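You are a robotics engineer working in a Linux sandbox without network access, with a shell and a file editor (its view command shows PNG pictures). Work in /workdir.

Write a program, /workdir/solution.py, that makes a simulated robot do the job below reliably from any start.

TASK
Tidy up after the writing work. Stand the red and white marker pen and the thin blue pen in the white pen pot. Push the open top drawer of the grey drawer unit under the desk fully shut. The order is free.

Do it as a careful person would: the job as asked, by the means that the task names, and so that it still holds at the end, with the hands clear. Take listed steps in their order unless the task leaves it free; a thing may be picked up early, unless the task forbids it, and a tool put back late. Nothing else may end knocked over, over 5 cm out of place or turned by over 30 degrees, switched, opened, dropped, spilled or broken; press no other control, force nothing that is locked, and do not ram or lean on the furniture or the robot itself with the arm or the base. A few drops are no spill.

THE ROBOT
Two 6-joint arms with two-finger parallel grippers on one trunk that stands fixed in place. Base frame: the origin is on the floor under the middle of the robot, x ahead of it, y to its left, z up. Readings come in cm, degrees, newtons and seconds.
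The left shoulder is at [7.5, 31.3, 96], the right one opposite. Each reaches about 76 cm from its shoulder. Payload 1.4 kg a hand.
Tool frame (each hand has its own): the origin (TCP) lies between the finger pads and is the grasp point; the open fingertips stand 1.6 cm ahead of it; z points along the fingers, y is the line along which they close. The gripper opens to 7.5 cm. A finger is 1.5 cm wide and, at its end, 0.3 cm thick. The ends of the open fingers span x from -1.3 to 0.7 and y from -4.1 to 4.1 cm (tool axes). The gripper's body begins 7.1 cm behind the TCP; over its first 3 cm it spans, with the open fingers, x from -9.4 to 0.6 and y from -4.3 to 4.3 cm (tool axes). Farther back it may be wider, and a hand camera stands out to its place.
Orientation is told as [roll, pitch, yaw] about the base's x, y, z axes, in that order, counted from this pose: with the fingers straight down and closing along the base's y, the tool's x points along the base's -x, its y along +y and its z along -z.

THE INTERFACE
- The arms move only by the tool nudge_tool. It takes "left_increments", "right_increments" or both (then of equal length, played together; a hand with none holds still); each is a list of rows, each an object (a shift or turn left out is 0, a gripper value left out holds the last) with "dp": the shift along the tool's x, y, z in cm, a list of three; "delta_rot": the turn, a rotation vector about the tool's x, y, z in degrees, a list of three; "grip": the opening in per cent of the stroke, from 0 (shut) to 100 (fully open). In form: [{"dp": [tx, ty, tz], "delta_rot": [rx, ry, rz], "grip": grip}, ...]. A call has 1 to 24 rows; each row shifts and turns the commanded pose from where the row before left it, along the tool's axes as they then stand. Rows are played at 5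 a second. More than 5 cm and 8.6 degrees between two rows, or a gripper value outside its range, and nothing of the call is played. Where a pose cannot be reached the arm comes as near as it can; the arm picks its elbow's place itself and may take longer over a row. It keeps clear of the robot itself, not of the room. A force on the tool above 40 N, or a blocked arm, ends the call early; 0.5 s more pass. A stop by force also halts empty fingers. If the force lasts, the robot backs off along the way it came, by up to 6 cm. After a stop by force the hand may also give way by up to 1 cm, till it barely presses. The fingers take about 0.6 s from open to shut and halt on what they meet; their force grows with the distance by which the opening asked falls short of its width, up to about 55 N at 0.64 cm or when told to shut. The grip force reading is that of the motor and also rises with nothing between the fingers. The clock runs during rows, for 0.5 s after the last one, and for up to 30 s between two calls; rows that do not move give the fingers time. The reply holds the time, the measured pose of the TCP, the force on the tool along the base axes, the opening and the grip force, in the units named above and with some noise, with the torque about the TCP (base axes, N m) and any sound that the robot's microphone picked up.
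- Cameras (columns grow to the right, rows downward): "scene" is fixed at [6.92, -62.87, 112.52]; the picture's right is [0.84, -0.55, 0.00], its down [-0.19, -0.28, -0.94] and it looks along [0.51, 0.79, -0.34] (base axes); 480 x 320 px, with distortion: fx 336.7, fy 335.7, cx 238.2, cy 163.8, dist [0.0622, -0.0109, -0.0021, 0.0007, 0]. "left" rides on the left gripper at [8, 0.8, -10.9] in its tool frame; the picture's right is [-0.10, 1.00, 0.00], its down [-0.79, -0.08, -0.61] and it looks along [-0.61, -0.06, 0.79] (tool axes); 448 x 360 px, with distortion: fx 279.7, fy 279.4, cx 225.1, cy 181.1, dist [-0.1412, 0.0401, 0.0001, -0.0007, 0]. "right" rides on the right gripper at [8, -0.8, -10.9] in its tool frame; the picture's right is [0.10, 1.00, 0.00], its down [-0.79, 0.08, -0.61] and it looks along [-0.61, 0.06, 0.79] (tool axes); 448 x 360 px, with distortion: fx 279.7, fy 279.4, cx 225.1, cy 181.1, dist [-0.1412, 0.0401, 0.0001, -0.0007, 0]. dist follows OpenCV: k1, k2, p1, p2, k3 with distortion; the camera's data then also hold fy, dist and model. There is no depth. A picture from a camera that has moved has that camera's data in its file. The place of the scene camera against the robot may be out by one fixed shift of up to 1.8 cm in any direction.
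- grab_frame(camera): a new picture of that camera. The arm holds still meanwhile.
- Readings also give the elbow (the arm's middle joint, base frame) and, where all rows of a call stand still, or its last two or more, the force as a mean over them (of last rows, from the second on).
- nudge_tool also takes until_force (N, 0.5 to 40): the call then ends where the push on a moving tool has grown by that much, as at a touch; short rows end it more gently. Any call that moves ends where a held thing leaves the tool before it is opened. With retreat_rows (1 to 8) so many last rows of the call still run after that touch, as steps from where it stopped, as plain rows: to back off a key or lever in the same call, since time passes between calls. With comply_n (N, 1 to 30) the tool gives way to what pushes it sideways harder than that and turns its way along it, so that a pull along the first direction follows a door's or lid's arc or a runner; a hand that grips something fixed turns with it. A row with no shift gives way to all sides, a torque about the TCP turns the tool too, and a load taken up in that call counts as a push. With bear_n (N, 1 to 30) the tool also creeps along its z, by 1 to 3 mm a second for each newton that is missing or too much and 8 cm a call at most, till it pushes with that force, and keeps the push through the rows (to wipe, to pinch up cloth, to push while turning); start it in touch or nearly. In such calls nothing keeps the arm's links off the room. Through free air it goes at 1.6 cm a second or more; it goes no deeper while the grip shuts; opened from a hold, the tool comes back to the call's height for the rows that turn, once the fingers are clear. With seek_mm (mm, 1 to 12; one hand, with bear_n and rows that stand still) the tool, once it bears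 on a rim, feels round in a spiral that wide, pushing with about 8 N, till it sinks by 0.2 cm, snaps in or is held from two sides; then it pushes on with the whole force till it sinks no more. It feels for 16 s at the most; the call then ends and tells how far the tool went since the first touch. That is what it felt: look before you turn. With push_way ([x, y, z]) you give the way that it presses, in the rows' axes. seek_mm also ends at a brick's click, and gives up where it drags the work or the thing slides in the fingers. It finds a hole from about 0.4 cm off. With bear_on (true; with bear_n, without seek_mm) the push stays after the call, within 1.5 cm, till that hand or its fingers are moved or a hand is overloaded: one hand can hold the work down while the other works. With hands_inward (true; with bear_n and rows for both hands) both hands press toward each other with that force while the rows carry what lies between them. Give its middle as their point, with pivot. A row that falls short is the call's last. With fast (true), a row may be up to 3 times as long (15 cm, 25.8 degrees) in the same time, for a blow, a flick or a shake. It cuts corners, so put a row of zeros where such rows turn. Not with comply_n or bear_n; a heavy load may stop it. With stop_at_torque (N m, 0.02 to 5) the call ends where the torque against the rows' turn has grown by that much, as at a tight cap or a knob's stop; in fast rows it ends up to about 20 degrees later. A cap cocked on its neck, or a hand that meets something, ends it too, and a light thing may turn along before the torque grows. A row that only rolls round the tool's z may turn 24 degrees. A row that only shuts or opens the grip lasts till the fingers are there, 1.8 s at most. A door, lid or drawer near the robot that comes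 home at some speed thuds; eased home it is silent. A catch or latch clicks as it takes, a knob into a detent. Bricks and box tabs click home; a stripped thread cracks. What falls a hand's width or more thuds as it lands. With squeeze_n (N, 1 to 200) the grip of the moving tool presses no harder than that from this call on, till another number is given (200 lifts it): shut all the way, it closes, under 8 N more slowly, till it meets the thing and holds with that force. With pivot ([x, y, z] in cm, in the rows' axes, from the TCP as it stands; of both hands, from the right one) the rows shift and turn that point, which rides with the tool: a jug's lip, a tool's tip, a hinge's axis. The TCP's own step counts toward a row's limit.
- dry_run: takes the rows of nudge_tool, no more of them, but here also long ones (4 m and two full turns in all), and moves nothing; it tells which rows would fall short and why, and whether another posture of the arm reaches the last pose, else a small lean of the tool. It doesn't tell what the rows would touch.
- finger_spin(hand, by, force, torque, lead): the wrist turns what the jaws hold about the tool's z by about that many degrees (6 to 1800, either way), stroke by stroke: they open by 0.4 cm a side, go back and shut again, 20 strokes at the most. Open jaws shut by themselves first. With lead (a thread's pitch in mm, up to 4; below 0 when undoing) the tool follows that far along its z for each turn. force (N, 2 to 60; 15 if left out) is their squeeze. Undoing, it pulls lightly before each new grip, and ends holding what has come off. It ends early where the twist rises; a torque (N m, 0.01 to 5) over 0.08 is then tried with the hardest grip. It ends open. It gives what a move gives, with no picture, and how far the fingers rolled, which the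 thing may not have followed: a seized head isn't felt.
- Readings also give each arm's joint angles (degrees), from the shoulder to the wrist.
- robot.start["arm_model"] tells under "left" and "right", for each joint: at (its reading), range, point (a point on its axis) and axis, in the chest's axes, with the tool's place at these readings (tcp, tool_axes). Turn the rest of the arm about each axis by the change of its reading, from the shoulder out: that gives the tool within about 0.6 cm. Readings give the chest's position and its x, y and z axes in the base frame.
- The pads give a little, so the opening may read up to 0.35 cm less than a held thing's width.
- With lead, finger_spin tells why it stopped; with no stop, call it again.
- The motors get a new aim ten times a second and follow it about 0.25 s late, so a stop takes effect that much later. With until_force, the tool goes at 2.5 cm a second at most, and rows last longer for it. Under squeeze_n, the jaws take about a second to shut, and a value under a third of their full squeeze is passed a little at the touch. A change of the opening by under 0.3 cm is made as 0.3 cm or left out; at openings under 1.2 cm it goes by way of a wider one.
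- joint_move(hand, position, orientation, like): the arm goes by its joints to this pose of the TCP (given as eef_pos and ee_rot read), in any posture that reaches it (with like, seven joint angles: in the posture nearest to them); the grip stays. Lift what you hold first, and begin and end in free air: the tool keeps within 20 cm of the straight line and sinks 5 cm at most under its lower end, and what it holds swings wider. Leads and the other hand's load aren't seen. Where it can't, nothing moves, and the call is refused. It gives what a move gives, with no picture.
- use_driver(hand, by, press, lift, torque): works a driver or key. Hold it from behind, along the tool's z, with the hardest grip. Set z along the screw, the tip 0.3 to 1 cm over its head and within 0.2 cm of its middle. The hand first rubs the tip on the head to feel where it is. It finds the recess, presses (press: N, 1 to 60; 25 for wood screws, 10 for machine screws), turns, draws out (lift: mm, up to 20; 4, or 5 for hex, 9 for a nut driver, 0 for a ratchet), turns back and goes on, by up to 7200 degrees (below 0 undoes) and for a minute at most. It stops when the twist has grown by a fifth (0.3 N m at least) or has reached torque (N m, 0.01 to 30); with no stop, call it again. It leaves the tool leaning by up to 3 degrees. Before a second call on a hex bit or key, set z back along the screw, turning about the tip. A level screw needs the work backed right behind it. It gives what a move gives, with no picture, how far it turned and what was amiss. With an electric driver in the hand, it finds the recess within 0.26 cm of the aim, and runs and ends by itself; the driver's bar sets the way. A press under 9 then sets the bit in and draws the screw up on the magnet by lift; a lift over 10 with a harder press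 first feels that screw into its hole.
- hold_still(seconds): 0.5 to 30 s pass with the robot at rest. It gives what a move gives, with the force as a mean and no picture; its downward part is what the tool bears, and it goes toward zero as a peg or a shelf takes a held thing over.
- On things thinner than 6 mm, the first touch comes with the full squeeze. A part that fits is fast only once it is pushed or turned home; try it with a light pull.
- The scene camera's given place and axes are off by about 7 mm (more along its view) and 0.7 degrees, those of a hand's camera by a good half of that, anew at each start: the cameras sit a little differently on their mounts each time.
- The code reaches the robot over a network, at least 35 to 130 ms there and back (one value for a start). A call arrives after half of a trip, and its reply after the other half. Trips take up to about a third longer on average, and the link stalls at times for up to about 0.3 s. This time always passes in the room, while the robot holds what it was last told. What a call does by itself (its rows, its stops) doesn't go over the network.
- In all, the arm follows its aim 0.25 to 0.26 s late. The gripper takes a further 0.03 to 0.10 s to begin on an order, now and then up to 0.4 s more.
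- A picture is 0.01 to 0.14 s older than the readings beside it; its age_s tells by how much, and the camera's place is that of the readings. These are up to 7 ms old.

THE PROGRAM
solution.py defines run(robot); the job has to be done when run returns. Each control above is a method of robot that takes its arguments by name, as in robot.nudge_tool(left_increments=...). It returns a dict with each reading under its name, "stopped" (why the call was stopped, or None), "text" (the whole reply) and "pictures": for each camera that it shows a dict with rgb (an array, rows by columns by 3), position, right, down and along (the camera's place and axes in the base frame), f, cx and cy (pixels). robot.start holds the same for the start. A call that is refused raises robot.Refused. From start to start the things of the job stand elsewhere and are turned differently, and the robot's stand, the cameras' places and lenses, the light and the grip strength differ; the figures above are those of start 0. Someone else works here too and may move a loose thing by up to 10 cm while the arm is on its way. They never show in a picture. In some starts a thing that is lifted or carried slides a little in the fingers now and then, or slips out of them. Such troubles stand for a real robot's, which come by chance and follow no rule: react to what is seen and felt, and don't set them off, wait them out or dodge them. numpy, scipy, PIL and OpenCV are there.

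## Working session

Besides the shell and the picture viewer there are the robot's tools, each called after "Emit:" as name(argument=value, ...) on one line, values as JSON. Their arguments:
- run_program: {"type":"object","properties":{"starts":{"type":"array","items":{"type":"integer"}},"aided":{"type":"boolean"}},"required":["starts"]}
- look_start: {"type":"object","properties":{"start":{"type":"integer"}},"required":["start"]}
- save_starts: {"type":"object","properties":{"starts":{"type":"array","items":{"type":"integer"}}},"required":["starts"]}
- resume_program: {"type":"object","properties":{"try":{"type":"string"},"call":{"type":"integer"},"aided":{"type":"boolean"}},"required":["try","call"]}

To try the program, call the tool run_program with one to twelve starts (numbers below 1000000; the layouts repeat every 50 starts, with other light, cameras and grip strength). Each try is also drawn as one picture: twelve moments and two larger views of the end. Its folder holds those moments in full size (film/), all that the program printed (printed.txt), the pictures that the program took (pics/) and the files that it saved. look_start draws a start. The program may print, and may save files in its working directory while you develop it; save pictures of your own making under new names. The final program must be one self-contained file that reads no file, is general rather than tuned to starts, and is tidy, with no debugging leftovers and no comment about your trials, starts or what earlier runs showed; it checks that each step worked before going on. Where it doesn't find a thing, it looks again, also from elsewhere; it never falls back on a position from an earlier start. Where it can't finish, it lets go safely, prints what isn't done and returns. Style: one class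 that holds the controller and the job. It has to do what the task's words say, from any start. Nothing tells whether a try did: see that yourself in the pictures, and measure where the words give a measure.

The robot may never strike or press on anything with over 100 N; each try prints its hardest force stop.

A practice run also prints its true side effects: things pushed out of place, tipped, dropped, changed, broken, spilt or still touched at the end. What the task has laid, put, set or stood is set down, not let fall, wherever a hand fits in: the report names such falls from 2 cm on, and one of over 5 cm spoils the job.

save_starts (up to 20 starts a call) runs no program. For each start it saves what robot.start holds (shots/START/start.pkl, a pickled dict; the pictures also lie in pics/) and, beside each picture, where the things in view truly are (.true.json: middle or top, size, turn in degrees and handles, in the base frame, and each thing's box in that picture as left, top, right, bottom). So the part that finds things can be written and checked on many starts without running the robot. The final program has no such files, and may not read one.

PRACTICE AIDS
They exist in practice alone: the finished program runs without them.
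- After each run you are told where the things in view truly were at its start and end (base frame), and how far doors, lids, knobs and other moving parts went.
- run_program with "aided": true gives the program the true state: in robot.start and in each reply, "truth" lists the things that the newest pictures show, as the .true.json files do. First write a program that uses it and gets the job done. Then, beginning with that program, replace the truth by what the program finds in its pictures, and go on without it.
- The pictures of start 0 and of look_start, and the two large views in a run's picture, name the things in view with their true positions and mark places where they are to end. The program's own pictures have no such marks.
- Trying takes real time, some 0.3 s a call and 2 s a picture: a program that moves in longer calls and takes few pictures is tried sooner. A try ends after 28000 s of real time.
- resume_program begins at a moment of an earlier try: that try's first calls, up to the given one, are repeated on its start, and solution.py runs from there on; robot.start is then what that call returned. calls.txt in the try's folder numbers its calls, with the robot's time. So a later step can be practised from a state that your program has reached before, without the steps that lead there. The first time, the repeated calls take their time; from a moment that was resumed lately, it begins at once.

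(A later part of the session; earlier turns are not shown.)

```bash
cd /workdir && ls && wc -l src/*.py && cat build.sh && cat src/a_head.py
```

```text
arm.py
ba.py
ba13.txt
ba5.pkl
build.sh
cache.pkl
d1.pkl
d2.pkl
design.py
det.py
det.sh
det2.py
e1.py
e2.py
e2lib.py
e3.py
ed.py
exp_bank.py
explib.py
fitj.py
grips.py
kin.py
lg.py
mont.py
o1.txt
o2.txt
off1.py
off2.py
off3.py
pics
runs
shots
solution.py
src
src_v1
start0
strips.py
summ.py
t1.py
t2.py
t3.py
t4.py
t5.py
t6.py
t7.py
t8.py
t9.py
tp.py
util.py
v
z1.py
zo.py
  208 src/a_head.py
  446 src/b_see.py
  364 src/c_plan.py
  431 src/d_job.py
   81 src/z_dev.py
 1530 total
#!/bin/sh
cd /workdir; cat src/a_head.py src/b_see.py src/c_plan.py src/d_job.py > solution.py
[ "$1" = final ] || cat src/z_dev.py >> solution.py
python3 -c "import ast;ast.parse(open('solution.py').read())" && wc -l solution.py
"""Stand the marker and the blue pen in the pen pot and shut the drawer under the desk.

The hands first look the desk over from a few poses. Those pictures calibrate both arms and
give the places of the things. Each pen is then taken near one end, with a grip chosen so that
the same hand can turn it upright over the pot; a pen that lies badly for that is first laid
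down in a better place. The free hand watches. Lengths are in cm and angles in degrees.
"""
import contextlib
import itertools
from collections import Counter, defaultdict
from types import SimpleNamespace

import cv2
import numpy as np
from scipy.spatial.transform import Rotation

HANDS = ("left", "right")
OTHER = {"left": "right", "right": "left"}
UP = np.array([0.0, 0.0, 1.0])
TOOL_DOWN = np.diag([-1.0, 1.0, -1.0])

# Arm: joints are (turn, shoulder, elbow, wrist pitch, wrist yaw, roll), all counted right-handed.
UPPER_ARM, FOREARM, WRIST_LINK, SHOULDER_OUT, ELBOW_BEND = 26.4, 25.23, 7.4, 2.0, 13.76
WRIST_TO_TCP = np.array([4.42, 0.0, 16.62])
JOINT_LOW = np.array([-100.0, -40.0, 28.0, -84.0, -68.0, -113.0])
JOINT_HIGH = np.array([100.0, 113.0, 150.0, 84.0, 68.0, 113.0])
MIRROR = {"left": np.array([-1, 1, 1, 1, -1, -1]), "right": np.ones(6)}
STROKE = 7.5
FINGERTIP = np.array([-0.15, 0.0, 1.6])
TIP_SPHERES, FINGER_SPHERES = 6, 16
ZOOM, BORDER = 1.5, 30
ROBOT_BOXES = (((-10, -45, 82), (16.5, 45, 89.5)), ((-20, -16, 0), (10, 16, 130)))

# Poses of the right arm that look down at the drawer and over the desk; the left arm mirrors them.
DRAWER_VIEW = (30, 0, 100, 80, 0, 30)
DESK_VIEWS = ((48, 31, 73, 77, -39, 59), (22, 16, 69, 68, 7, 79), (27, 49, 40, 71, 22, -16),
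              (18, -7, 106, 51, 26, 10), (44, -5, 91, 61, -24, -11))
REST = (0, 0, 100, 60, 0, 0)

# The things. Along its axis a pen has stretches that are tinted, plain (without its tint), pale
# against the dark desk, dark against the white pot, or void (beyond its ends).
WHITE, BRIGHTNESS, DARKNESS, REDNESS, BLUENESS = range(5)
PENS = {
    "marker": SimpleNamespace(
        half=6.75, radius=0.92, grip_in=2.2, bank=27, tint=REDNESS, patch=4.4,
        tinted=(-6.75, -6.5, -6.2, 2.4, 3.0, 3.7, 4.4, 5.1, 5.7, 6.3, 6.75), plain=(-7.7, -5.2, -3, 0, 1.0, 1.6, 7.6, 8.2),
        pale=(-5.5, -4.5, -3.3, -2.1, -0.9, 0.3, 1.5), dark=(), void=(-9.5, -8.5, 8.5, 9.5)),
    "blue pen": SimpleNamespace(
        half=7.1, radius=0.5, grip_in=2.9, bank=20, tint=BLUENESS, patch=-2.3,
        tinted=(-6.1, -5.6, -5.0, -4.1, -3.2, -2.3, -0.7, 0.2, 0.9, 1.4), plain=(-8.5, -7.7, -7.1, 2.3, 3, 4),
        pale=(2.5, 3.3, 4.1, 4.9, 5.5, 6.0, 6.4), dark=(1.2, 2.2, 3, 3.8, 4.6),
        void=(-11, -10.6, -10.1, -9.5, -8.7, -7.9)),
}
POT_RADIUS, POT_INSIDE, POT_HEIGHT, POT_FLOOR = 4.0, 3.65, 9.8, 0.4
FRONT_HALF_WIDTH, FRONT_HEIGHT, FRONT_THICKNESS, BOX_HALF_WIDTH = 21.0, 13.0, 1.8, 17.5
HANDLE_HALF_WIDTH, HANDLE_DEPTH, DRAWER_TRAVEL = 8.5, 4.0, 28.0
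DESK_HEIGHT_GUESS, DESK_THICKNESS, CLEAR_DEPTH, CLUTTER_HEIGHT = 76.0, 5.5, 31.0, 25.0

# A hold is (side of the hand on which the pen's free end lies, tilt of the fingers toward that end).
HOLDS = ((1, -10), (1, 0), (1, 10), (1, 20), (1, 30), (-1, 10), (-1, 25), (-1, 35), (-1, 40), (-1, 45))
HOVER, OPENING, RAKE = 11.5, 2.8, 9.0
SOFT_GRIP, FIRM_GRIP, PUSH = 22, 55, 12
RELAY_COST, RAKE_COST, PEN_FIT, MOST_TRIES = 6.0, 5.5, 0.55, 10


class DeskTidier:
    """The controller of both arms, and the job."""

    def __init__(self, robot):
        self.robot = robot
        self.reading = robot.start
        self.random = np.random.default_rng(0)
        self.base = {hand: np.array(robot.start["arm_model"][hand]["point"][0][:2]
                                    + [robot.start["chest position"][2]]) for hand in HANDS}
        self.joint_error = {hand: np.zeros(6) for hand in HANDS}
        self.mount_error = {hand: np.zeros(6) for hand in HANDS}
        self.mount = {hand: self.mount_of(hand, robot.start["pictures"][hand]) for hand in HANDS}
        self.command = {hand: self.read_pose(hand) for hand in HANDS}
        self.aim = {hand: self.joints(hand) for hand in HANDS}
        self.trim = {hand: np.zeros(6) for hand in HANDS}
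        self.adrift = set()
        self.desk = DESK_HEIGHT_GUESS
        self.edge = None
        self.pot = None
        self.drawer = None
        self.drawer_home = None
        self.lying = {}
        self.standing = {}
        self.held = None
        self.drawer_shut = False
        self.tries = Counter()
        self.relays = Counter()
        self.failed = defaultdict(list)

    # ------------------------------------------------------------------ geometry

    @staticmethod
    def unit(vectors):
        return vectors / np.maximum(np.linalg.norm(vectors, axis=-1, keepdims=True), 1e-9)

    @staticmethod
    def turn(vectors):
        """Rotation matrices of rotation vectors in degrees."""
        return Rotation.from_rotvec(vectors, degrees=True).as_matrix()

    @staticmethod
    def level(azimuth):
        """Level unit vectors with these azimuths."""
        angle = np.radians(azimuth)
        return np.stack([np.cos(angle), np.sin(angle), np.zeros_like(angle)], -1)

    @staticmethod
    def grid(*axes):
        """All combinations of the axes' values, one flat array for each axis."""
        return [values.ravel() for values in np.meshgrid(*axes, indexing="ij")]

    @staticmethod
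    def segment_distance(points, start, end):
        span = end - start
        share = ((points - start) * span).sum(-1) / (span * span).sum(-1)
        return np.linalg.norm(points - start - np.clip(share, 0, 1)[..., None] * span, axis=-1)

    @staticmethod
    def box_distance(points, low, high):
        beyond = np.maximum(np.subtract(low, points), np.subtract(points, high))
        return np.linalg.norm(np.maximum(beyond, 0), axis=-1) + np.minimum(beyond.max(-1), 0)

    def chain(self, hand, joints):
        """The arm's shoulder, elbow, wrist and tool for arrays of joint angles."""
        turn, shoulder, elbow, pitch, yaw, roll = np.moveaxis(np.asarray(joints, float), -1, 0)
        out, side = self.level(turn), self.level(turn + 90)

        def leaning(angle):
            angle = np.radians(angle)[..., None]
            return out * np.sin(angle) + UP * np.cos(angle)

        arm = SimpleNamespace(shoulder=self.base[hand] + SHOULDER_OUT * out)
        arm.elbow = arm.shoulder + UPPER_ARM * leaning(shoulder)
        arm.bend = arm.elbow + FOREARM * leaning(shoulder + elbow - ELBOW_BEND)
        link, arm.under = leaning(shoulder + elbow + pitch), leaning(shoulder + elbow + pitch + 90)
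        arm.wrist = arm.bend + WRIST_LINK * link
        yaw, roll = np.radians(yaw)[..., None], np.radians(roll)[..., None]
        z = link * np.cos(yaw) + side * np.sin(yaw)
        x = arm.under * np.cos(roll) + np.cross(z, arm.under) * np.sin(roll)
        arm.axes = np.stack([x, np.cross(z, x), z], -1)
        arm.tcp = arm.wrist + arm.axes @ WRIST_TO_TCP
        return arm

    def forward(self, hand, joints):
        arm = self.chain(hand, joints)
        return arm.tcp, arm.axes

    def inverse(self, hand, tcp, axes):
        """Joint angles for tool poses; out of reach, the elbow comes out straight."""
        wrist = tcp - axes @ WRIST_TO_TCP - self.base[hand]
        turn = np.degrees(np.arctan2(wrist[..., 1], wrist[..., 0]))
        out, side, z = self.level(turn), self.level(turn + 90), axes[..., 2]
        yaw = np.arcsin(np.clip((z * side).sum(-1), -1, 1))
        lean = np.arctan2((z * out).sum(-1), z[..., 2]) % (2 * np.pi)
        ahead = np.hypot(wrist[..., 0], wrist[..., 1]) - SHOULDER_OUT - WRIST_LINK * np.sin(lean)
        above = wrist[..., 2] - WRIST_LINK * np.cos(lean)
        fold = np.arccos(np.clip((ahead ** 2 + above ** 2 - UPPER_ARM ** 2 - FOREARM ** 2)
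                                 / (2 * UPPER_ARM * FOREARM), -1, 1))
        shoulder = np.arctan2(ahead, above) - np.arctan2(FOREARM * np.sin(fold),
                                                         UPPER_ARM + FOREARM * np.cos(fold))
        elbow = fold + np.radians(ELBOW_BEND)
        under = out * np.cos(lean)[..., None] - UP * np.sin(lean)[..., None]
        roll = np.arctan2((np.cross(under, axes[..., 0]) * z).sum(-1), (under * axes[..., 0]).sum(-1))
        return np.degrees(np.stack([np.radians(turn), shoulder, elbow, lean - shoulder - elbow, yaw, roll], -1))

    def joint_margin(self, hand, joints):
        """Degrees that true joint angles keep from the ends of their working range."""
        motors = joints - self.joint_error[hand]
        return np.minimum(motors - JOINT_LOW, JOINT_HIGH - motors).min(-1)

    def read_pose(self, hand):
        turned = Rotation.from_euler("xyz", self.reading[f"{hand}_ee_rot"], degrees=True).as_matrix()
        return np.array(self.reading[f"{hand}_eef_pos"], float), turned @ TOOL_DOWN

    def joints(self, hand):
        """The true joint angles as the arm stands."""
        return self.inverse(hand, *self.read_pose(hand)) + self.joint_error[hand]

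    def pose(self, hand):
        """The true pose of the tool as it stands."""
        return self.forward(hand, self.joints(hand))

    def gap(self, hand):
        return self.reading[f"{hand}_finger_gap"]

    def spheres(self, hand, joints, gap):
        """Spheres that cover the arm, as (centres, radii). The first four are the fingertips."""
        finger = [(0.3, 0.15, 1.3, 0.3), (-0.6, 0.15, 1.3, 0.3), (0.0, 0.3, -0.3, 0.6), (-1.5, 0.3, -0.5, 0.5),
                  (-0.3, 0.7, -2.5, 0.9), (-3.0, 0.5, -2.7, 0.6), (-0.8, 1.3, -5.0, 1.4), (-4.6, 1.0, -5.3, 1.0),
                  (-0.5, 2.3, -7.4, 1.2), (-4.4, 2.3, -7.4, 1.2), (-8.4, 2.3, -7.6, 1.2)]
        parts = [(x, side * (gap / 2 + y), z, radius) for x, y, z, radius in finger for side in (1, -1)]
        parts += [(x, y, -8.6, 1.7) for x in (-1.0, -4.4, -7.9) for y in (-2.9, 0.0, 2.9)]
        aside = 0.8 if hand == "left" else -0.8
        parts += [(-4.4, 0, -12, 3.6), (-4.4, 0, -16.6, 3.8), (2, 0, -12.8, 0.9), (5, aside, -12.4, 0.9),
                  (8.8, aside, -11.9, 1.8)]
        parts = np.array(parts)
        arm = self.chain(hand, joints)
        links = [(arm.wrist - 4 * arm.under, 4.0), (arm.bend, 4.5), (arm.elbow, 5.5)]
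        links += [(arm.bend + share * (arm.elbow - arm.bend), 4.0) for share in (0.2, 0.4, 0.6, 0.8)]
        centres = np.concatenate([arm.tcp[..., None, :] + parts[:, :3] @ np.swapaxes(arm.axes, -1, -2),
                                  np.stack([centre for centre, _ in links], -2)], -2)
        return centres, np.concatenate([parts[:, 3], [radius for _, radius in links]])
```

```bash
cd /workdir && cat src/b_see.py
```

```text
    # ------------------------------------------------------------------ pictures

    def look(self, hand):
        """Take a picture with a hand's camera."""
        return self.make_view(hand, self.robot.grab_frame(camera=hand)["pictures"][hand])

    def mount_of(self, hand, picture):
        """The place and the axes of a hand's camera in its tool's frame."""
        tcp, axes = self.read_pose(hand)
        left, _, right = np.linalg.svd(np.array([picture["right"], picture["down"], picture["along"]], float).T)
        return axes.T @ (np.array(picture["position"], float) - tcp), axes.T @ left @ right

    def make_view(self, hand, picture):
        """Straighten a picture, and note its colours and where the robot hides the room."""
        lens = np.array([[picture["f"], 0, picture["cx"]], [0, picture.get("fy", picture["f"]), picture["cy"]],
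                         [0, 0, 1.0]])
        view = SimpleNamespace(hand=hand, focal=picture["f"] * ZOOM,
                               middle=(lens[:2, 2] + BORDER) * ZOOM)
        straight = np.array([[view.focal, 0, view.middle[0]], [0, view.focal, view.middle[1]], [0, 0, 1.0]])
        height, width = picture["rgb"].shape[:2]
        size = (int((width + 2 * BORDER) * ZOOM), int((height + 2 * BORDER) * ZOOM))
        columns, rows = cv2.initUndistortRectifyMap(lens, np.array(picture.get("dist", [0.0] * 5), float), None,
                                                    straight, size, cv2.CV_32FC1)
        view.rgb = cv2.remap(np.ascontiguousarray(picture["rgb"]), columns, rows, cv2.INTER_CUBIC,
                             borderMode=cv2.BORDER_REPLICATE)
        view.colours = self.colour_maps(view.rgb)

        view.mount, view.motors = self.mount_of(hand, picture), self.inverse(hand, *self.read_pose(hand))
        self.place_camera(view, self.joint_error[hand], self.mount_error[hand])

        hidden = ((columns < 1) | (columns > width - 2) | (rows < 1) | (rows > height - 2)).astype(np.uint8)
        tcp, axes = self.pose(hand)
        half = self.gap(hand) / 2
        finger = np.array([(0.7, 0, 1.6), (-1, 0, 1.6), (0.7, 0.4, 1.6), (0.7, 0, -7.1), (0.7, 3.4, -6.4),
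                           (-9.4, 0, -7), (-9.4, 3.4, -6.4)]) + (0, half, 0)
        body = np.array([(x, y * (half + 3.2), z) for x in (0.7, -9.4) for y in (-1, 1) for z in (-6.6, -9.5)])
        own = np.zeros_like(hidden)
        for part in (finger, finger * (1, -1, 1), body):
            cv2.fillConvexPoly(own, cv2.convexHull(self.project(view, tcp + part @ axes.T)[0].astype(np.int32)), 1)
        hidden |= cv2.dilate(own, cv2.getStructuringElement(cv2.MORPH_ELLIPSE, (21, 21)))
        view.free = np.where(hidden, 0, np.inf).astype(np.float32)
        other = OTHER[hand]
        centres, radii = self.spheres(other, self.joints(other), self.gap(other))
        for pixel, depth, radius in zip(*self.project(view, centres), radii):
            if depth > radius + 1:
                disc = np.zeros_like(hidden)
                cv2.circle(disc, pixel.astype(int).tolist(), int((radius + 0.5) / depth * view.focal), 1, -1)
                np.minimum(view.free, depth - radius, out=view.free, where=disc > 0)
        return view

    @staticmethod
    def colour_maps(rgb):
        """The whiteness, brightness, darkness, redness and blueness of each pixel."""
        red, green, blue = np.moveaxis(cv2.GaussianBlur(rgb.astype(np.float32), (0, 0), 0.8), -1, 0)
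        most, least = np.maximum(np.maximum(red, green), blue), np.minimum(np.minimum(red, green), blue)
        white = np.clip((least - 55) / 60, 0, 1) * np.clip((0.36 - (most - least) / (most + 1)) / 0.14, 0, 1)
        bright = np.log(most + 25) / 4
        return np.stack([white, bright, -bright, np.maximum(red - np.maximum(green, blue), 0) / (red + 40),
                         np.maximum(blue - np.maximum(green, red), 0) / (blue + 40)], -1)

    def place_camera(self, view, joint_error, mount_error):
        tcp, axes = self.forward(view.hand, view.motors + joint_error)
        view.position = tcp + axes @ (view.mount[0] + mount_error[3:])
        view.axes = axes @ self.turn(mount_error[:3]) @ view.mount[1]

    @staticmethod
    def project(view, points):
        """Pixels and depths of points."""
        local = (points - view.position) @ view.axes
        depth = local[..., 2]
        return local[..., :2] / np.maximum(depth, 0.3)[..., None] * view.focal + view.middle, depth

    def onto_level(self, view, pixels, height):
        """Where the rays of pixels meet a level plane."""
        rays = np.column_stack([(pixels - view.middle) / view.focal, np.ones(len(pixels))]) @ view.axes.T
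        return view.position + rays * ((height - view.position[2]) / np.minimum(rays[:, 2], -1e-3))[:, None]

    def behind_pot(self, eye, points):
        """Which points the pot's wall hides from an eye."""
        start, rays = eye - self.pot, points - eye
        square = (rays[..., :2] ** 2).sum(-1) + 1e-9
        nearest = -(rays[..., :2] @ start[:2]) / square
        chord = nearest ** 2 - (start[:2] @ start[:2] - POT_RADIUS ** 2) / square
        shares = nearest + np.multiply.outer((-1, 1), np.sqrt(np.maximum(chord, 0)))
        return (chord > 0) & ((shares > 0) & (shares < 1) & (start[2] + shares * rays[..., 2] < POT_HEIGHT + 0.2)).any(0)

    # ------------------------------------------------------------------ calibration

    def matched_rays(self, views):
        """Rays to the same spots from pairs of views: (first view, second view, its ray, its ray)."""
        finder, found = cv2.SIFT_create(nfeatures=1200, contrastThreshold=0.012), []
        for view in views:
            grey = (255 * (cv2.cvtColor(view.rgb, cv2.COLOR_RGB2GRAY) / 255.0) ** 0.7).astype(np.uint8)
            spots, looks = finder.detectAndCompute(grey, cv2.erode(np.isinf(view.free).astype(np.uint8),
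                                                                    np.ones((7, 7), np.uint8)))
            if looks is None:
                spots, looks = [], np.zeros((0, 128), np.float32)
            pixels = np.array([spot.pt for spot in spots]).reshape(-1, 2) - 0.25
            found.append(((pixels - view.middle) / view.focal, np.sqrt(looks / looks.sum(1, keepdims=True))))
        pairs = []
        for a, b in itertools.combinations(range(len(views)), 2):
            if min(len(found[a][0]), len(found[b][0])) < 8:
                continue
            unlike = np.sqrt(np.maximum(2 - 2 * found[a][1] @ found[b][1].T, 0))
            best, second = np.partition(unlike, 1, axis=1)[:, :2].T
            partner = unlike.argmin(1)
            own = np.flatnonzero((best < 0.8 * second) & (unlike.argmin(0)[partner] == np.arange(len(partner))))
            rays = [self.unit(np.column_stack([spots, np.ones(len(spots))]))
                    for spots in (found[a][0][own], found[b][0][partner[own]])]
            across = self.unit(views[b].position - views[a].position)
            miss = np.cross(rays[0] @ views[a].axes.T, rays[1] @ views[b].axes.T) @ across
            keep = self.random.permutation(np.flatnonzero(np.abs(miss) < 0.15))[:80]
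            if len(keep) >= 6:
                pairs.append((np.full(len(keep), a), np.full(len(keep), b), rays[0][keep], rays[1][keep]))
        return [np.concatenate(column) for column in zip(*pairs)]

    def calibrate(self, views):
        """Find the joints' and the camera mounts' errors, so that rays to the same spots meet.

        Each view may also be off by a little of its own, for the play in the joints.
        Returns how many pairs of rays meet in the end.
        """
        matches = self.matched_rays(views)
        if not matches:
            return 0
        first, second, first_rays, second_rays = matches
        spread = np.concatenate([([1.5] * 5 + [2.5] + [0.3] * 3 + [0.25] * 3) * 2,
                                 ([0.15] * 3 + [0.1] * 3) * len(views)])
        errors, rows, close = np.zeros(len(spread)), np.arange(len(first))[:, None], 0
        for scale in np.concatenate([np.geomspace(25, 1, 22), np.ones(4)]):
            positions, axes, slopes = [], [], np.zeros((len(views), 6, len(spread)))
            for index, view in enumerate(views):
                own, play = 12 * HANDS.index(view.hand), 24 + 6 * index
                placed = []
                for nudge in np.vstack([np.eye(12) * 1e-3, np.zeros(12)]):
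                    self.place_camera(view, *np.split(errors[own:own + 12] + nudge, 2))
                    placed.append((view.position, view.axes))
                turned = Rotation.from_matrix([nudged @ view.axes.T for _, nudged in placed[:12]])
                slopes[index, :3, own:own + 12] = turned.as_rotvec(degrees=True).T * 1e3
                slopes[index, 3:, own:own + 12] = np.array([moved - view.position for moved, _ in placed[:12]]).T * 1e3
                slopes[index, :, play:play + 6] = np.eye(6)
                view.position = view.position + errors[play + 3:play + 6]
                view.axes = self.turn(errors[play:play + 3]) @ view.axes
                positions.append(view.position)
                axes.append(view.axes)
            positions, axes = np.array(positions), np.array(axes)
            a, b = np.einsum("nij,nj->ni", axes[first], first_rays), np.einsum("nij,nj->ni", axes[second], second_rays)
            across, normal = positions[second] - positions[first], np.cross(a, b)
            about_a, about_b = np.cross(b, across), np.cross(across, a)
            to_pixels = (views[0].focal / ZOOM / np.sqrt((about_a ** 2 + about_b ** 2).sum(1)))[:, None]
            miss = (across * normal).sum(1) * to_pixels[:, 0]
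            by_view = np.zeros((len(first), len(views) * 6))
            by_view[rows, 6 * first[:, None] + np.arange(6)] = np.hstack([np.radians(np.cross(a, about_a)), -normal])
            by_view[rows, 6 * second[:, None] + np.arange(6)] = np.hstack([np.radians(np.cross(b, about_b)), normal])
            slope = by_view * to_pixels @ slopes.reshape(-1, len(spread))
            weight = 1 / (1 + (miss / scale) ** 2) ** 2 / scale ** 2
            errors -= np.linalg.solve(slope.T * weight @ slope + np.diag(spread ** -2.0),
                                      slope.T @ (weight * miss) + errors / spread ** 2)
            close = int((np.abs(miss) < 1).sum())
        for index, hand in enumerate(HANDS):
            self.joint_error[hand], self.mount_error[hand] = np.split(errors[12 * index:12 * index + 12], 2)
        return close

    # ------------------------------------------------------------------ finding things

    def sample(self, view, points, colours, hidden_by_pot=False):
        """The colour values at points, and which of the points the view can see."""
        pixels, depths = self.project(view, points)
        columns = np.clip(pixels[..., 0] + 0.5, 0, view.free.shape[1] - 1).astype(int)
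        rows = np.clip(pixels[..., 1] + 0.5, 0, view.free.shape[0] - 1).astype(int)
        seen = (depths > 1) & (depths < view.free[rows, columns])
        if hidden_by_pot and self.pot is not None:
            seen &= ~self.behind_pot(view.position, points)
        return view.colours[rows, columns, colours], seen

    def agreement(self, views, probes, hidden_by_pot=False):
        """How well the views agree with a model in each of many places, from 0 to 1.

        probes(view) gives groups of (points for each place, colour, whether it should show there).
        Returns the overall agreement, the agreement of the worst group in sight, and the share
        of the coloured groups that are in sight.
        """
        hits, counts = 0.0, 0.0
        for view in views:
            points, colours, wanted = zip(*probes(view))
            sizes, wanted = np.array([group.shape[1] for group in points]), np.array(wanted)
            values, seen = self.sample(view, np.concatenate(points, 1), np.repeat(colours, sizes), hidden_by_pot)
            right = np.where(np.repeat(wanted, sizes), values, 1 - values) * seen
            hits = hits + np.add.reduceat(right, np.cumsum(sizes) - sizes, 1) / sizes
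            counts = counts + np.add.reduceat(seen.astype(float), np.cumsum(sizes) - sizes, 1) / sizes
        fits = (hits + 0.02) / (counts + 0.04)
        overall = (fits[:, wanted].mean(1) + fits[:, ~wanted].mean(1)) / 2
        return overall, np.where(counts > 0.3, fits, 1).min(1), (counts[:, wanted] > 0.3).mean(1)

    def best_place(self, judge, start, spread, trust=0.0):
        """Search round a start for the place that judge(places) rates best.

        With trust, a place counts the less the farther it is from the start.
        """
        start, spread = np.array(start, float), np.array(spread, float)
        middle, width = start, spread
        for _ in range(7):
            places = middle + width * self.random.standard_normal((160, len(start)))
            away = (((places - start) / np.maximum(spread, 1e-9)) ** 2).sum(1)
            best = places[np.argsort(trust * away - judge(places)[0])[:20]]
            middle, width = best.mean(0), 0.3 * width + 0.8 * best.std(0)
        fit, worst, seen = (float(value[0]) for value in judge(middle[None]))
        return SimpleNamespace(place=middle, fit=fit, worst=worst, seen=seen)

    def ridges(self, view, name, middles, directions, spots, colour, hidden_by_pot=False):
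        """How much a pen stands out in a colour against what lies on both sides of it, from 0 to 1.

        Returns that, and whether it is in sight, for each place of the pen and each spot along its axis.
        """
        pen, along = PENS[name], np.array(spots, float)
        sight = view.position - middles
        distance, toward = np.linalg.norm(sight, axis=1, keepdims=True), (sight * directions).sum(1, keepdims=True)
        facing = self.unit(sight - toward * directions)
        end_on = np.clip(3 * np.sign(along) * toward / distance, 0, 1)
        forward = 0.85 * pen.radius * (1 - end_on * (1 + np.sign(np.abs(along) - pen.half)))
        points = middles[:, None] + along[:, None] * directions[:, None] + forward[..., None] * facing[:, None]
        aside, flank = np.cross(directions, facing), pen.radius + 0.15 + 2.0 * ZOOM * distance / view.focal
        values, seen = self.sample(view, np.stack([points + (side * width * aside)[:, None] for side in (-1, 1)
                                                   for width in (pen.radius / 2, flank)]), colour, hidden_by_pot)
        ridge = np.maximum(values[::2].mean(0) - 0.8 * values[1::2].max(0) - 0.2 * values[1::2].min(0), 0)
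        return np.stack([ridge / (ridge + 0.08), np.ones_like(ridge)]) * seen.all(0)

    def raised_agreement(self, views, name, middles, directions):
        """The agreement with a pen that is off the desk, the strength of its tint, and the share of it in sight."""
        pen = PENS[name]
        sums = sum(self.ridges(view, name, middles, directions, pen.tinted + pen.plain, pen.tint) for view in views)
        (on, ons), (off, offs) = (part.sum(-1) for part in np.split(sums, [len(pen.tinted)], -1))
        return on / (ons + 1) - 0.5 * off / (offs + 1), on / (ons + 1), ons / len(pen.tinted) / len(views)

    def lying_agreement(self, views, name, slack=0.0):
        """A judge of places (x, y, height of the desk, azimuth) of a lying pen, by its tint and its pale part.

        Each view may put the pen to one side by the slack.
        """
        pen = PENS[name]
        sizes = [len(spots) for spots in (pen.tinted, pen.plain, pen.pale, pen.void)]
        weights = np.repeat(np.array([1, -1, 0.5, -0.5]) / sizes, sizes)
        shifts = np.unique([-slack, 0, slack])[:, None, None]

        def judge(places):
            middles = places[:, :3] + pen.radius * UP + shifts * self.level(places[:, 3] + 90)
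            axis, sums = (middles.reshape(-1, 3), np.tile(self.level(places[:, 3]), (len(shifts), 1))), 0.0
            for view in views:
                both = np.concatenate([self.ridges(view, name, *axis, pen.tinted + pen.plain, pen.tint, True),
                                       self.ridges(view, name, *axis, pen.pale + pen.void, BRIGHTNESS, True)], -1)
                both = both.reshape(2, len(shifts), len(places), -1)
                sums = sums + both[:, (both[0, ..., :sizes[0]]).sum(-1).argmax(0), np.arange(len(places))]
            ridge = (sums[0] + 0.02) / (sums[1] + 0.1)
            among_clutter = np.maximum(places[:, 0] - self.edge - CLEAR_DEPTH + 7, 0)
            return ridge @ weights - 0.03 * among_clutter, ridge[:, :sizes[0]].mean(1), (sums[1, :, :sizes[0]] > 0).mean(1)

        return judge

    def find_lying(self, views, name):
        """Search the clear part of the desk for a lying pen. Returns the best place, or None."""
        pen, starts = PENS[name], []
        for view in views:
            tint = cv2.morphologyEx(view.colours[..., pen.tint], cv2.MORPH_TOPHAT, np.ones((61, 61), np.uint8))
            peaks = (tint > 0.12) & (tint == cv2.dilate(tint, np.ones((13, 13), np.uint8))) & (view.free > 0)
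            spots = self.onto_level(view, np.argwhere(peaks)[:, ::-1], self.desk + pen.radius)
            spots = spots[(np.abs(spots[:, 0] - self.edge - CLEAR_DEPTH / 2) < CLEAR_DEPTH / 2) & (np.abs(spots[:, 1]) < 70)]
            index, azimuth, shift = self.grid(np.arange(len(spots)), np.arange(0, 360, 6.0), np.array([-2, 0, 2]))
            middles = spots[index] - (pen.patch + shift)[:, None] * self.level(azimuth)
            places = np.column_stack([middles[:, :2], np.full(len(index), self.desk), azimuth])
            if len(places):
                starts.append(places[np.argsort(-self.lying_agreement([view], name)(places)[0])[:40]])
        if not starts:
            return None
        places, judge = np.vstack(starts), self.lying_agreement(views, name, 0.4 * (len(views) > 1))
        fits, found = judge(places)[0], []
        for _ in range(2):
            start = places[fits.argmax()]
            found.append(self.best_place(judge, start, (0.7, 0.7, 0, 4)))
            fits[np.linalg.norm(places[:, :2] - start[:2], axis=1) < 8] = -1
        best, slides = max(found, key=lambda candidate: candidate.fit), np.arange(-8, 8.1, 0.4)
        turned = best.place + np.column_stack([np.outer(slides, self.level(best.place[3])), np.full(len(slides), 180)])
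        turned = self.best_place(judge, turned[judge(turned)[0].argmax()], (0.4, 0.4, 0, 3))
        best = turned if turned.fit > best.fit else best
        return best if best.fit > PEN_FIT else None

    def standing_axes(self, name, places):
        """Middles and directions of a pen in the pot at places (x, y at the floor, x, y at the rim, way up)."""
        pen = PENS[name]
        feet, necks = (np.column_stack([spots / np.maximum(np.hypot(*spots.T) / (POT_INSIDE - pen.radius), 1)[:, None],
                                        np.full(len(places), height)])
                       for spots, height in ((places[:, :2], POT_FLOOR + 0.2), (places[:, 2:4], POT_HEIGHT)))
        upward = self.unit(necks - feet)
        return self.pot + feet + pen.half * upward, upward * places[:, 4:]

    def find_standing(self, views, name):
        """Search the pot for a pen. Returns the best place, or None."""
        def judge(places):
            axes = self.standing_axes(name, places)
            fit, strength, seen = self.raised_agreement(views, name, *axes)
            dark, darks = sum(self.ridges(view, name, *axes, PENS[name].dark, DARKNESS) for view in views).sum(-1)
            return fit + 0.6 * dark / (darks + 1), strength, seen

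        places = np.column_stack([self.random.uniform(-3.3, 3.3, (8000, 4)), self.random.choice((-1, 1), 8000)])
        starts = places[np.argsort(-judge(places)[0])[:4]]
        best = max((self.best_place(judge, start, (0.6, 0.6, 0.4, 0.4, 0)) for start in starts),
                   key=lambda candidate: candidate.fit)
        return best if best.fit > 0.3 else None

    def measure_held(self, view):
        """See how the held pen sits in the fingers, and note it. Returns whether it was seen."""
        held, half = self.held, PENS[self.held.name].half
        tcp, axes = self.pose(held.hand)
        length = held.tip @ held.way - FINGERTIP @ held.way

        def shifted(places):
            slide, across, swing = places.T
            ways = self.turn(np.outer(swing, (0, 1, 0))) @ held.way
            pivots = held.tip - length * held.way + np.outer(across, np.cross((0, 1, 0), held.way))
            return pivots + (length + slide)[:, None] * ways, ways

        def judge(places):
            tips, ways = shifted(places)
            return self.raised_agreement([view], held.name, tcp + (tips - half * ways) @ axes.T, held.end * -ways @ axes.T)

        near = self.best_place(judge, (0, 0, 0), (1.0, 0.5, 7), trust=0.008)
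        places = np.column_stack(self.grid(np.arange(-6, 3, 0.7), np.arange(-1, 1.1, 0.5), np.arange(-90, 91, 3.0)))
        far = self.best_place(judge, places[judge(places)[0].argmax()], (0.5, 0.3, 2))
        found = far if far.fit > near.fit + 0.15 else near
        if found.fit > 0.35:
            held.tip, held.way = (values[0] for values in shifted(found.place[None]))
        return found.fit > 0.35

    def track_pot(self, views):
        """Bring the pot's place up to date; it is forgotten if the views show that it has gone."""
        found = self.best_place(self.pot_agreement(views), self.pot, (0.8, 0.8, 0), trust=0.004)
        if found.seen < 0.6:
            return
        if not self.convincing(found):
            found = self.find_pot(views)
        shift = None if found is None else found.place - self.pot
        self.standing = {name: (middle + shift, direction) for name, (middle, direction) in self.standing.items()
                         if found}
        self.pot = found and found.place

    def track_lying(self, views, name):
        """Bring a lying pen's place up to date, by the first view if it can; it is forgotten if none shows it."""
        near = self.best_place(self.lying_agreement(views[:1], name), self.lying.pop(name), (0.8, 0.8, 0, 6), 0.004)
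        found = self.find_lying(views[:1], name)
        if near.fit > PEN_FIT and (found is None or found.fit < near.fit + 0.12):
            found = near
        found = found or self.find_lying(views, name)
        if found:
            self.lying[name] = found.place

    def still_lies(self, view, name):
        """Whether a view from close above shows a lying pen where it is thought to be."""
        place = self.lying[name]
        near = self.best_place(self.lying_agreement([view], name), place, (0.6, 0.6, 0, 5), 0.004)
        return near.fit > 0.34 and np.linalg.norm(near.place[:2] - place[:2]) < 1.5

    def pot_stays(self, view):
        """Whether a view shows the pot where it was last seen."""
        before = self.pot
        self.track_pot([view])
        return self.pot is not None and np.linalg.norm(self.pot - before) < 2

    @staticmethod
    def convincing(found):
        return found.fit > 0.62 + 0.18 * found.seen + 0.05 * (found.worst < 0.3) and found.seen >= 0.6

    def pot_agreement(self, views):
        """A judge of places (x, y, height of the desk) of the upright pot."""
        def judge(places):
            def probes(view):
                sight = view.position - places
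                facing = np.degrees(np.arctan2(sight[:, 1], sight[:, 0]))[:, None]
                outside = POT_RADIUS + 0.15 + 2.0 * ZOOM * np.linalg.norm(sight, axis=1)[:, None] / view.focal
                flank = np.degrees(np.arccos(np.minimum(outside / np.hypot(sight[:, :1], sight[:, 1:2]), 1)))

                def points(azimuth, radius, height):
                    azimuth, radius, height = np.broadcast_arrays(facing + azimuth, radius, height)
                    return places[:, None] + radius[..., None] * self.level(azimuth) + height[..., None] * UP

                quarter, heights = np.linspace(-40, 40, 7), np.linspace(1.5, POT_HEIGHT - 0.5, 7)
                groups = [(points(side + quarter, POT_RADIUS - 0.15, POT_HEIGHT - 0.15), WHITE, True)
                          for side in (0, 90, 180, 270)]
                groups.append((points(quarter * 1.7, POT_RADIUS - 0.3, 0.6), WHITE, True))
                groups.append((points(np.repeat(quarter * 1.5, 3), POT_RADIUS - 0.2, np.tile([2, 3.5, 5], 7)),
                               WHITE, True))
                groups += [(points(side * flank, outside, heights), WHITE, False) for side in (-1, 1)]
                groups.append((points(180 + quarter * 1.6, outside, POT_HEIGHT + 0.3), WHITE, False))
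                groups.append((points(quarter * 1.6, outside, -0.3), WHITE, False))
                return groups

            return self.agreement(views, probes)

        return judge

    def find_pot(self, views, height_spread=0.0):
        """Search the whole desk for the upright pot. Returns the best place, or None."""
        x, y = self.grid(np.arange(36, 90, 1.5), np.arange(-45, 50, 1.5))
        places, judge = np.column_stack([x, y, np.full(len(x), self.desk)]), self.pot_agreement(views)
        fits, found = judge(places)[0], []
        for _ in range(3):
            start = places[fits.argmax()]
            found.append(self.best_place(judge, start, (1, 1, height_spread)))
            fits[np.linalg.norm(places - start, axis=1) < 6] = 0
        best = max(found, key=lambda candidate: candidate.fit)
        return best if self.convincing(best) else None

    def find_drawer(self, views):
        """The place of the open drawer (x of its face, y of its middle, z of its top), or None."""
        width, depth = np.linspace(-1, 1, 15) * (FRONT_HALF_WIDTH - 0.7), np.linspace(4, 11, 5)
        groups = [([(FRONT_THICKNESS / 2, y, 0) for y in width], True),
                  ([(0, y, z) for y in width for z in (-4, 1.5 - FRONT_HEIGHT)], True),
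                  ([(0, y, -2.5 - FRONT_HEIGHT) for y in width], False)]
        for side in (-1, 1):
            ear, box = side * FRONT_HALF_WIDTH, side * BOX_HALF_WIDTH
            groups += [([(x, ear - side * y, 0) for x in (0.4, 1.3) for y in (0.6, 1.5, 2.5)], True),
                       ([(x, ear + side * y, 0) for x in (0.0, 0.9, 1.8) for y in (0.8, 1.6)], False),
                       ([(FRONT_THICKNESS + x, ear - side * y, 0) for x in (0.8, 1.6) for y in (0, 1, 2)], False),
                       ([(x, box - side * y, -2) for x in depth for y in (0.7, 2)], True),
                       ([(x, box + side * 1.5, -2) for x in depth], False)]

        def judge(places):
            return self.agreement(views, lambda view: [(places[:, None] + np.array(points), WHITE, wanted)
                                                       for points, wanted in groups])

        places = np.column_stack(self.grid(np.arange(15, 52, 1.0), np.arange(-30, 31, 1.5),
                                           self.desk - np.array([16, 19, 22])))
        best = self.best_place(judge, places[judge(places)[0].argmax()], (1, 1, 1.5))
        return best if best.fit > 0.72 else None

    def find_edge(self, views):
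        """The x of the desk's front edge: the dark glass begins there against all that lies below."""
        x, y = np.arange(25, 62, 0.2), np.arange(-35, 36, 1.0)
        points = np.stack(np.broadcast_arrays(x[:, None], y, self.desk - 0.7), -1)
        steps = np.zeros(len(x) - 6)
        for view in views:
            pixels, depths = self.project(view, points)
            pixels = pixels.astype(np.float32)
            grey = cv2.remap(view.rgb.max(-1), pixels[..., 0], pixels[..., 1], cv2.INTER_LINEAR).astype(float)
            seen = (depths > 1) & (depths < cv2.remap(view.free, pixels[..., 0], pixels[..., 1], cv2.INTER_NEAREST))
            steps += (np.clip(np.log((grey[:-6] + 20) / (grey[6:] + 20)), -1, 1) * seen[:-6] * seen[6:]).sum(1)
        return float(x[3 + np.convolve(steps, np.ones(5), "same").argmax()])
```

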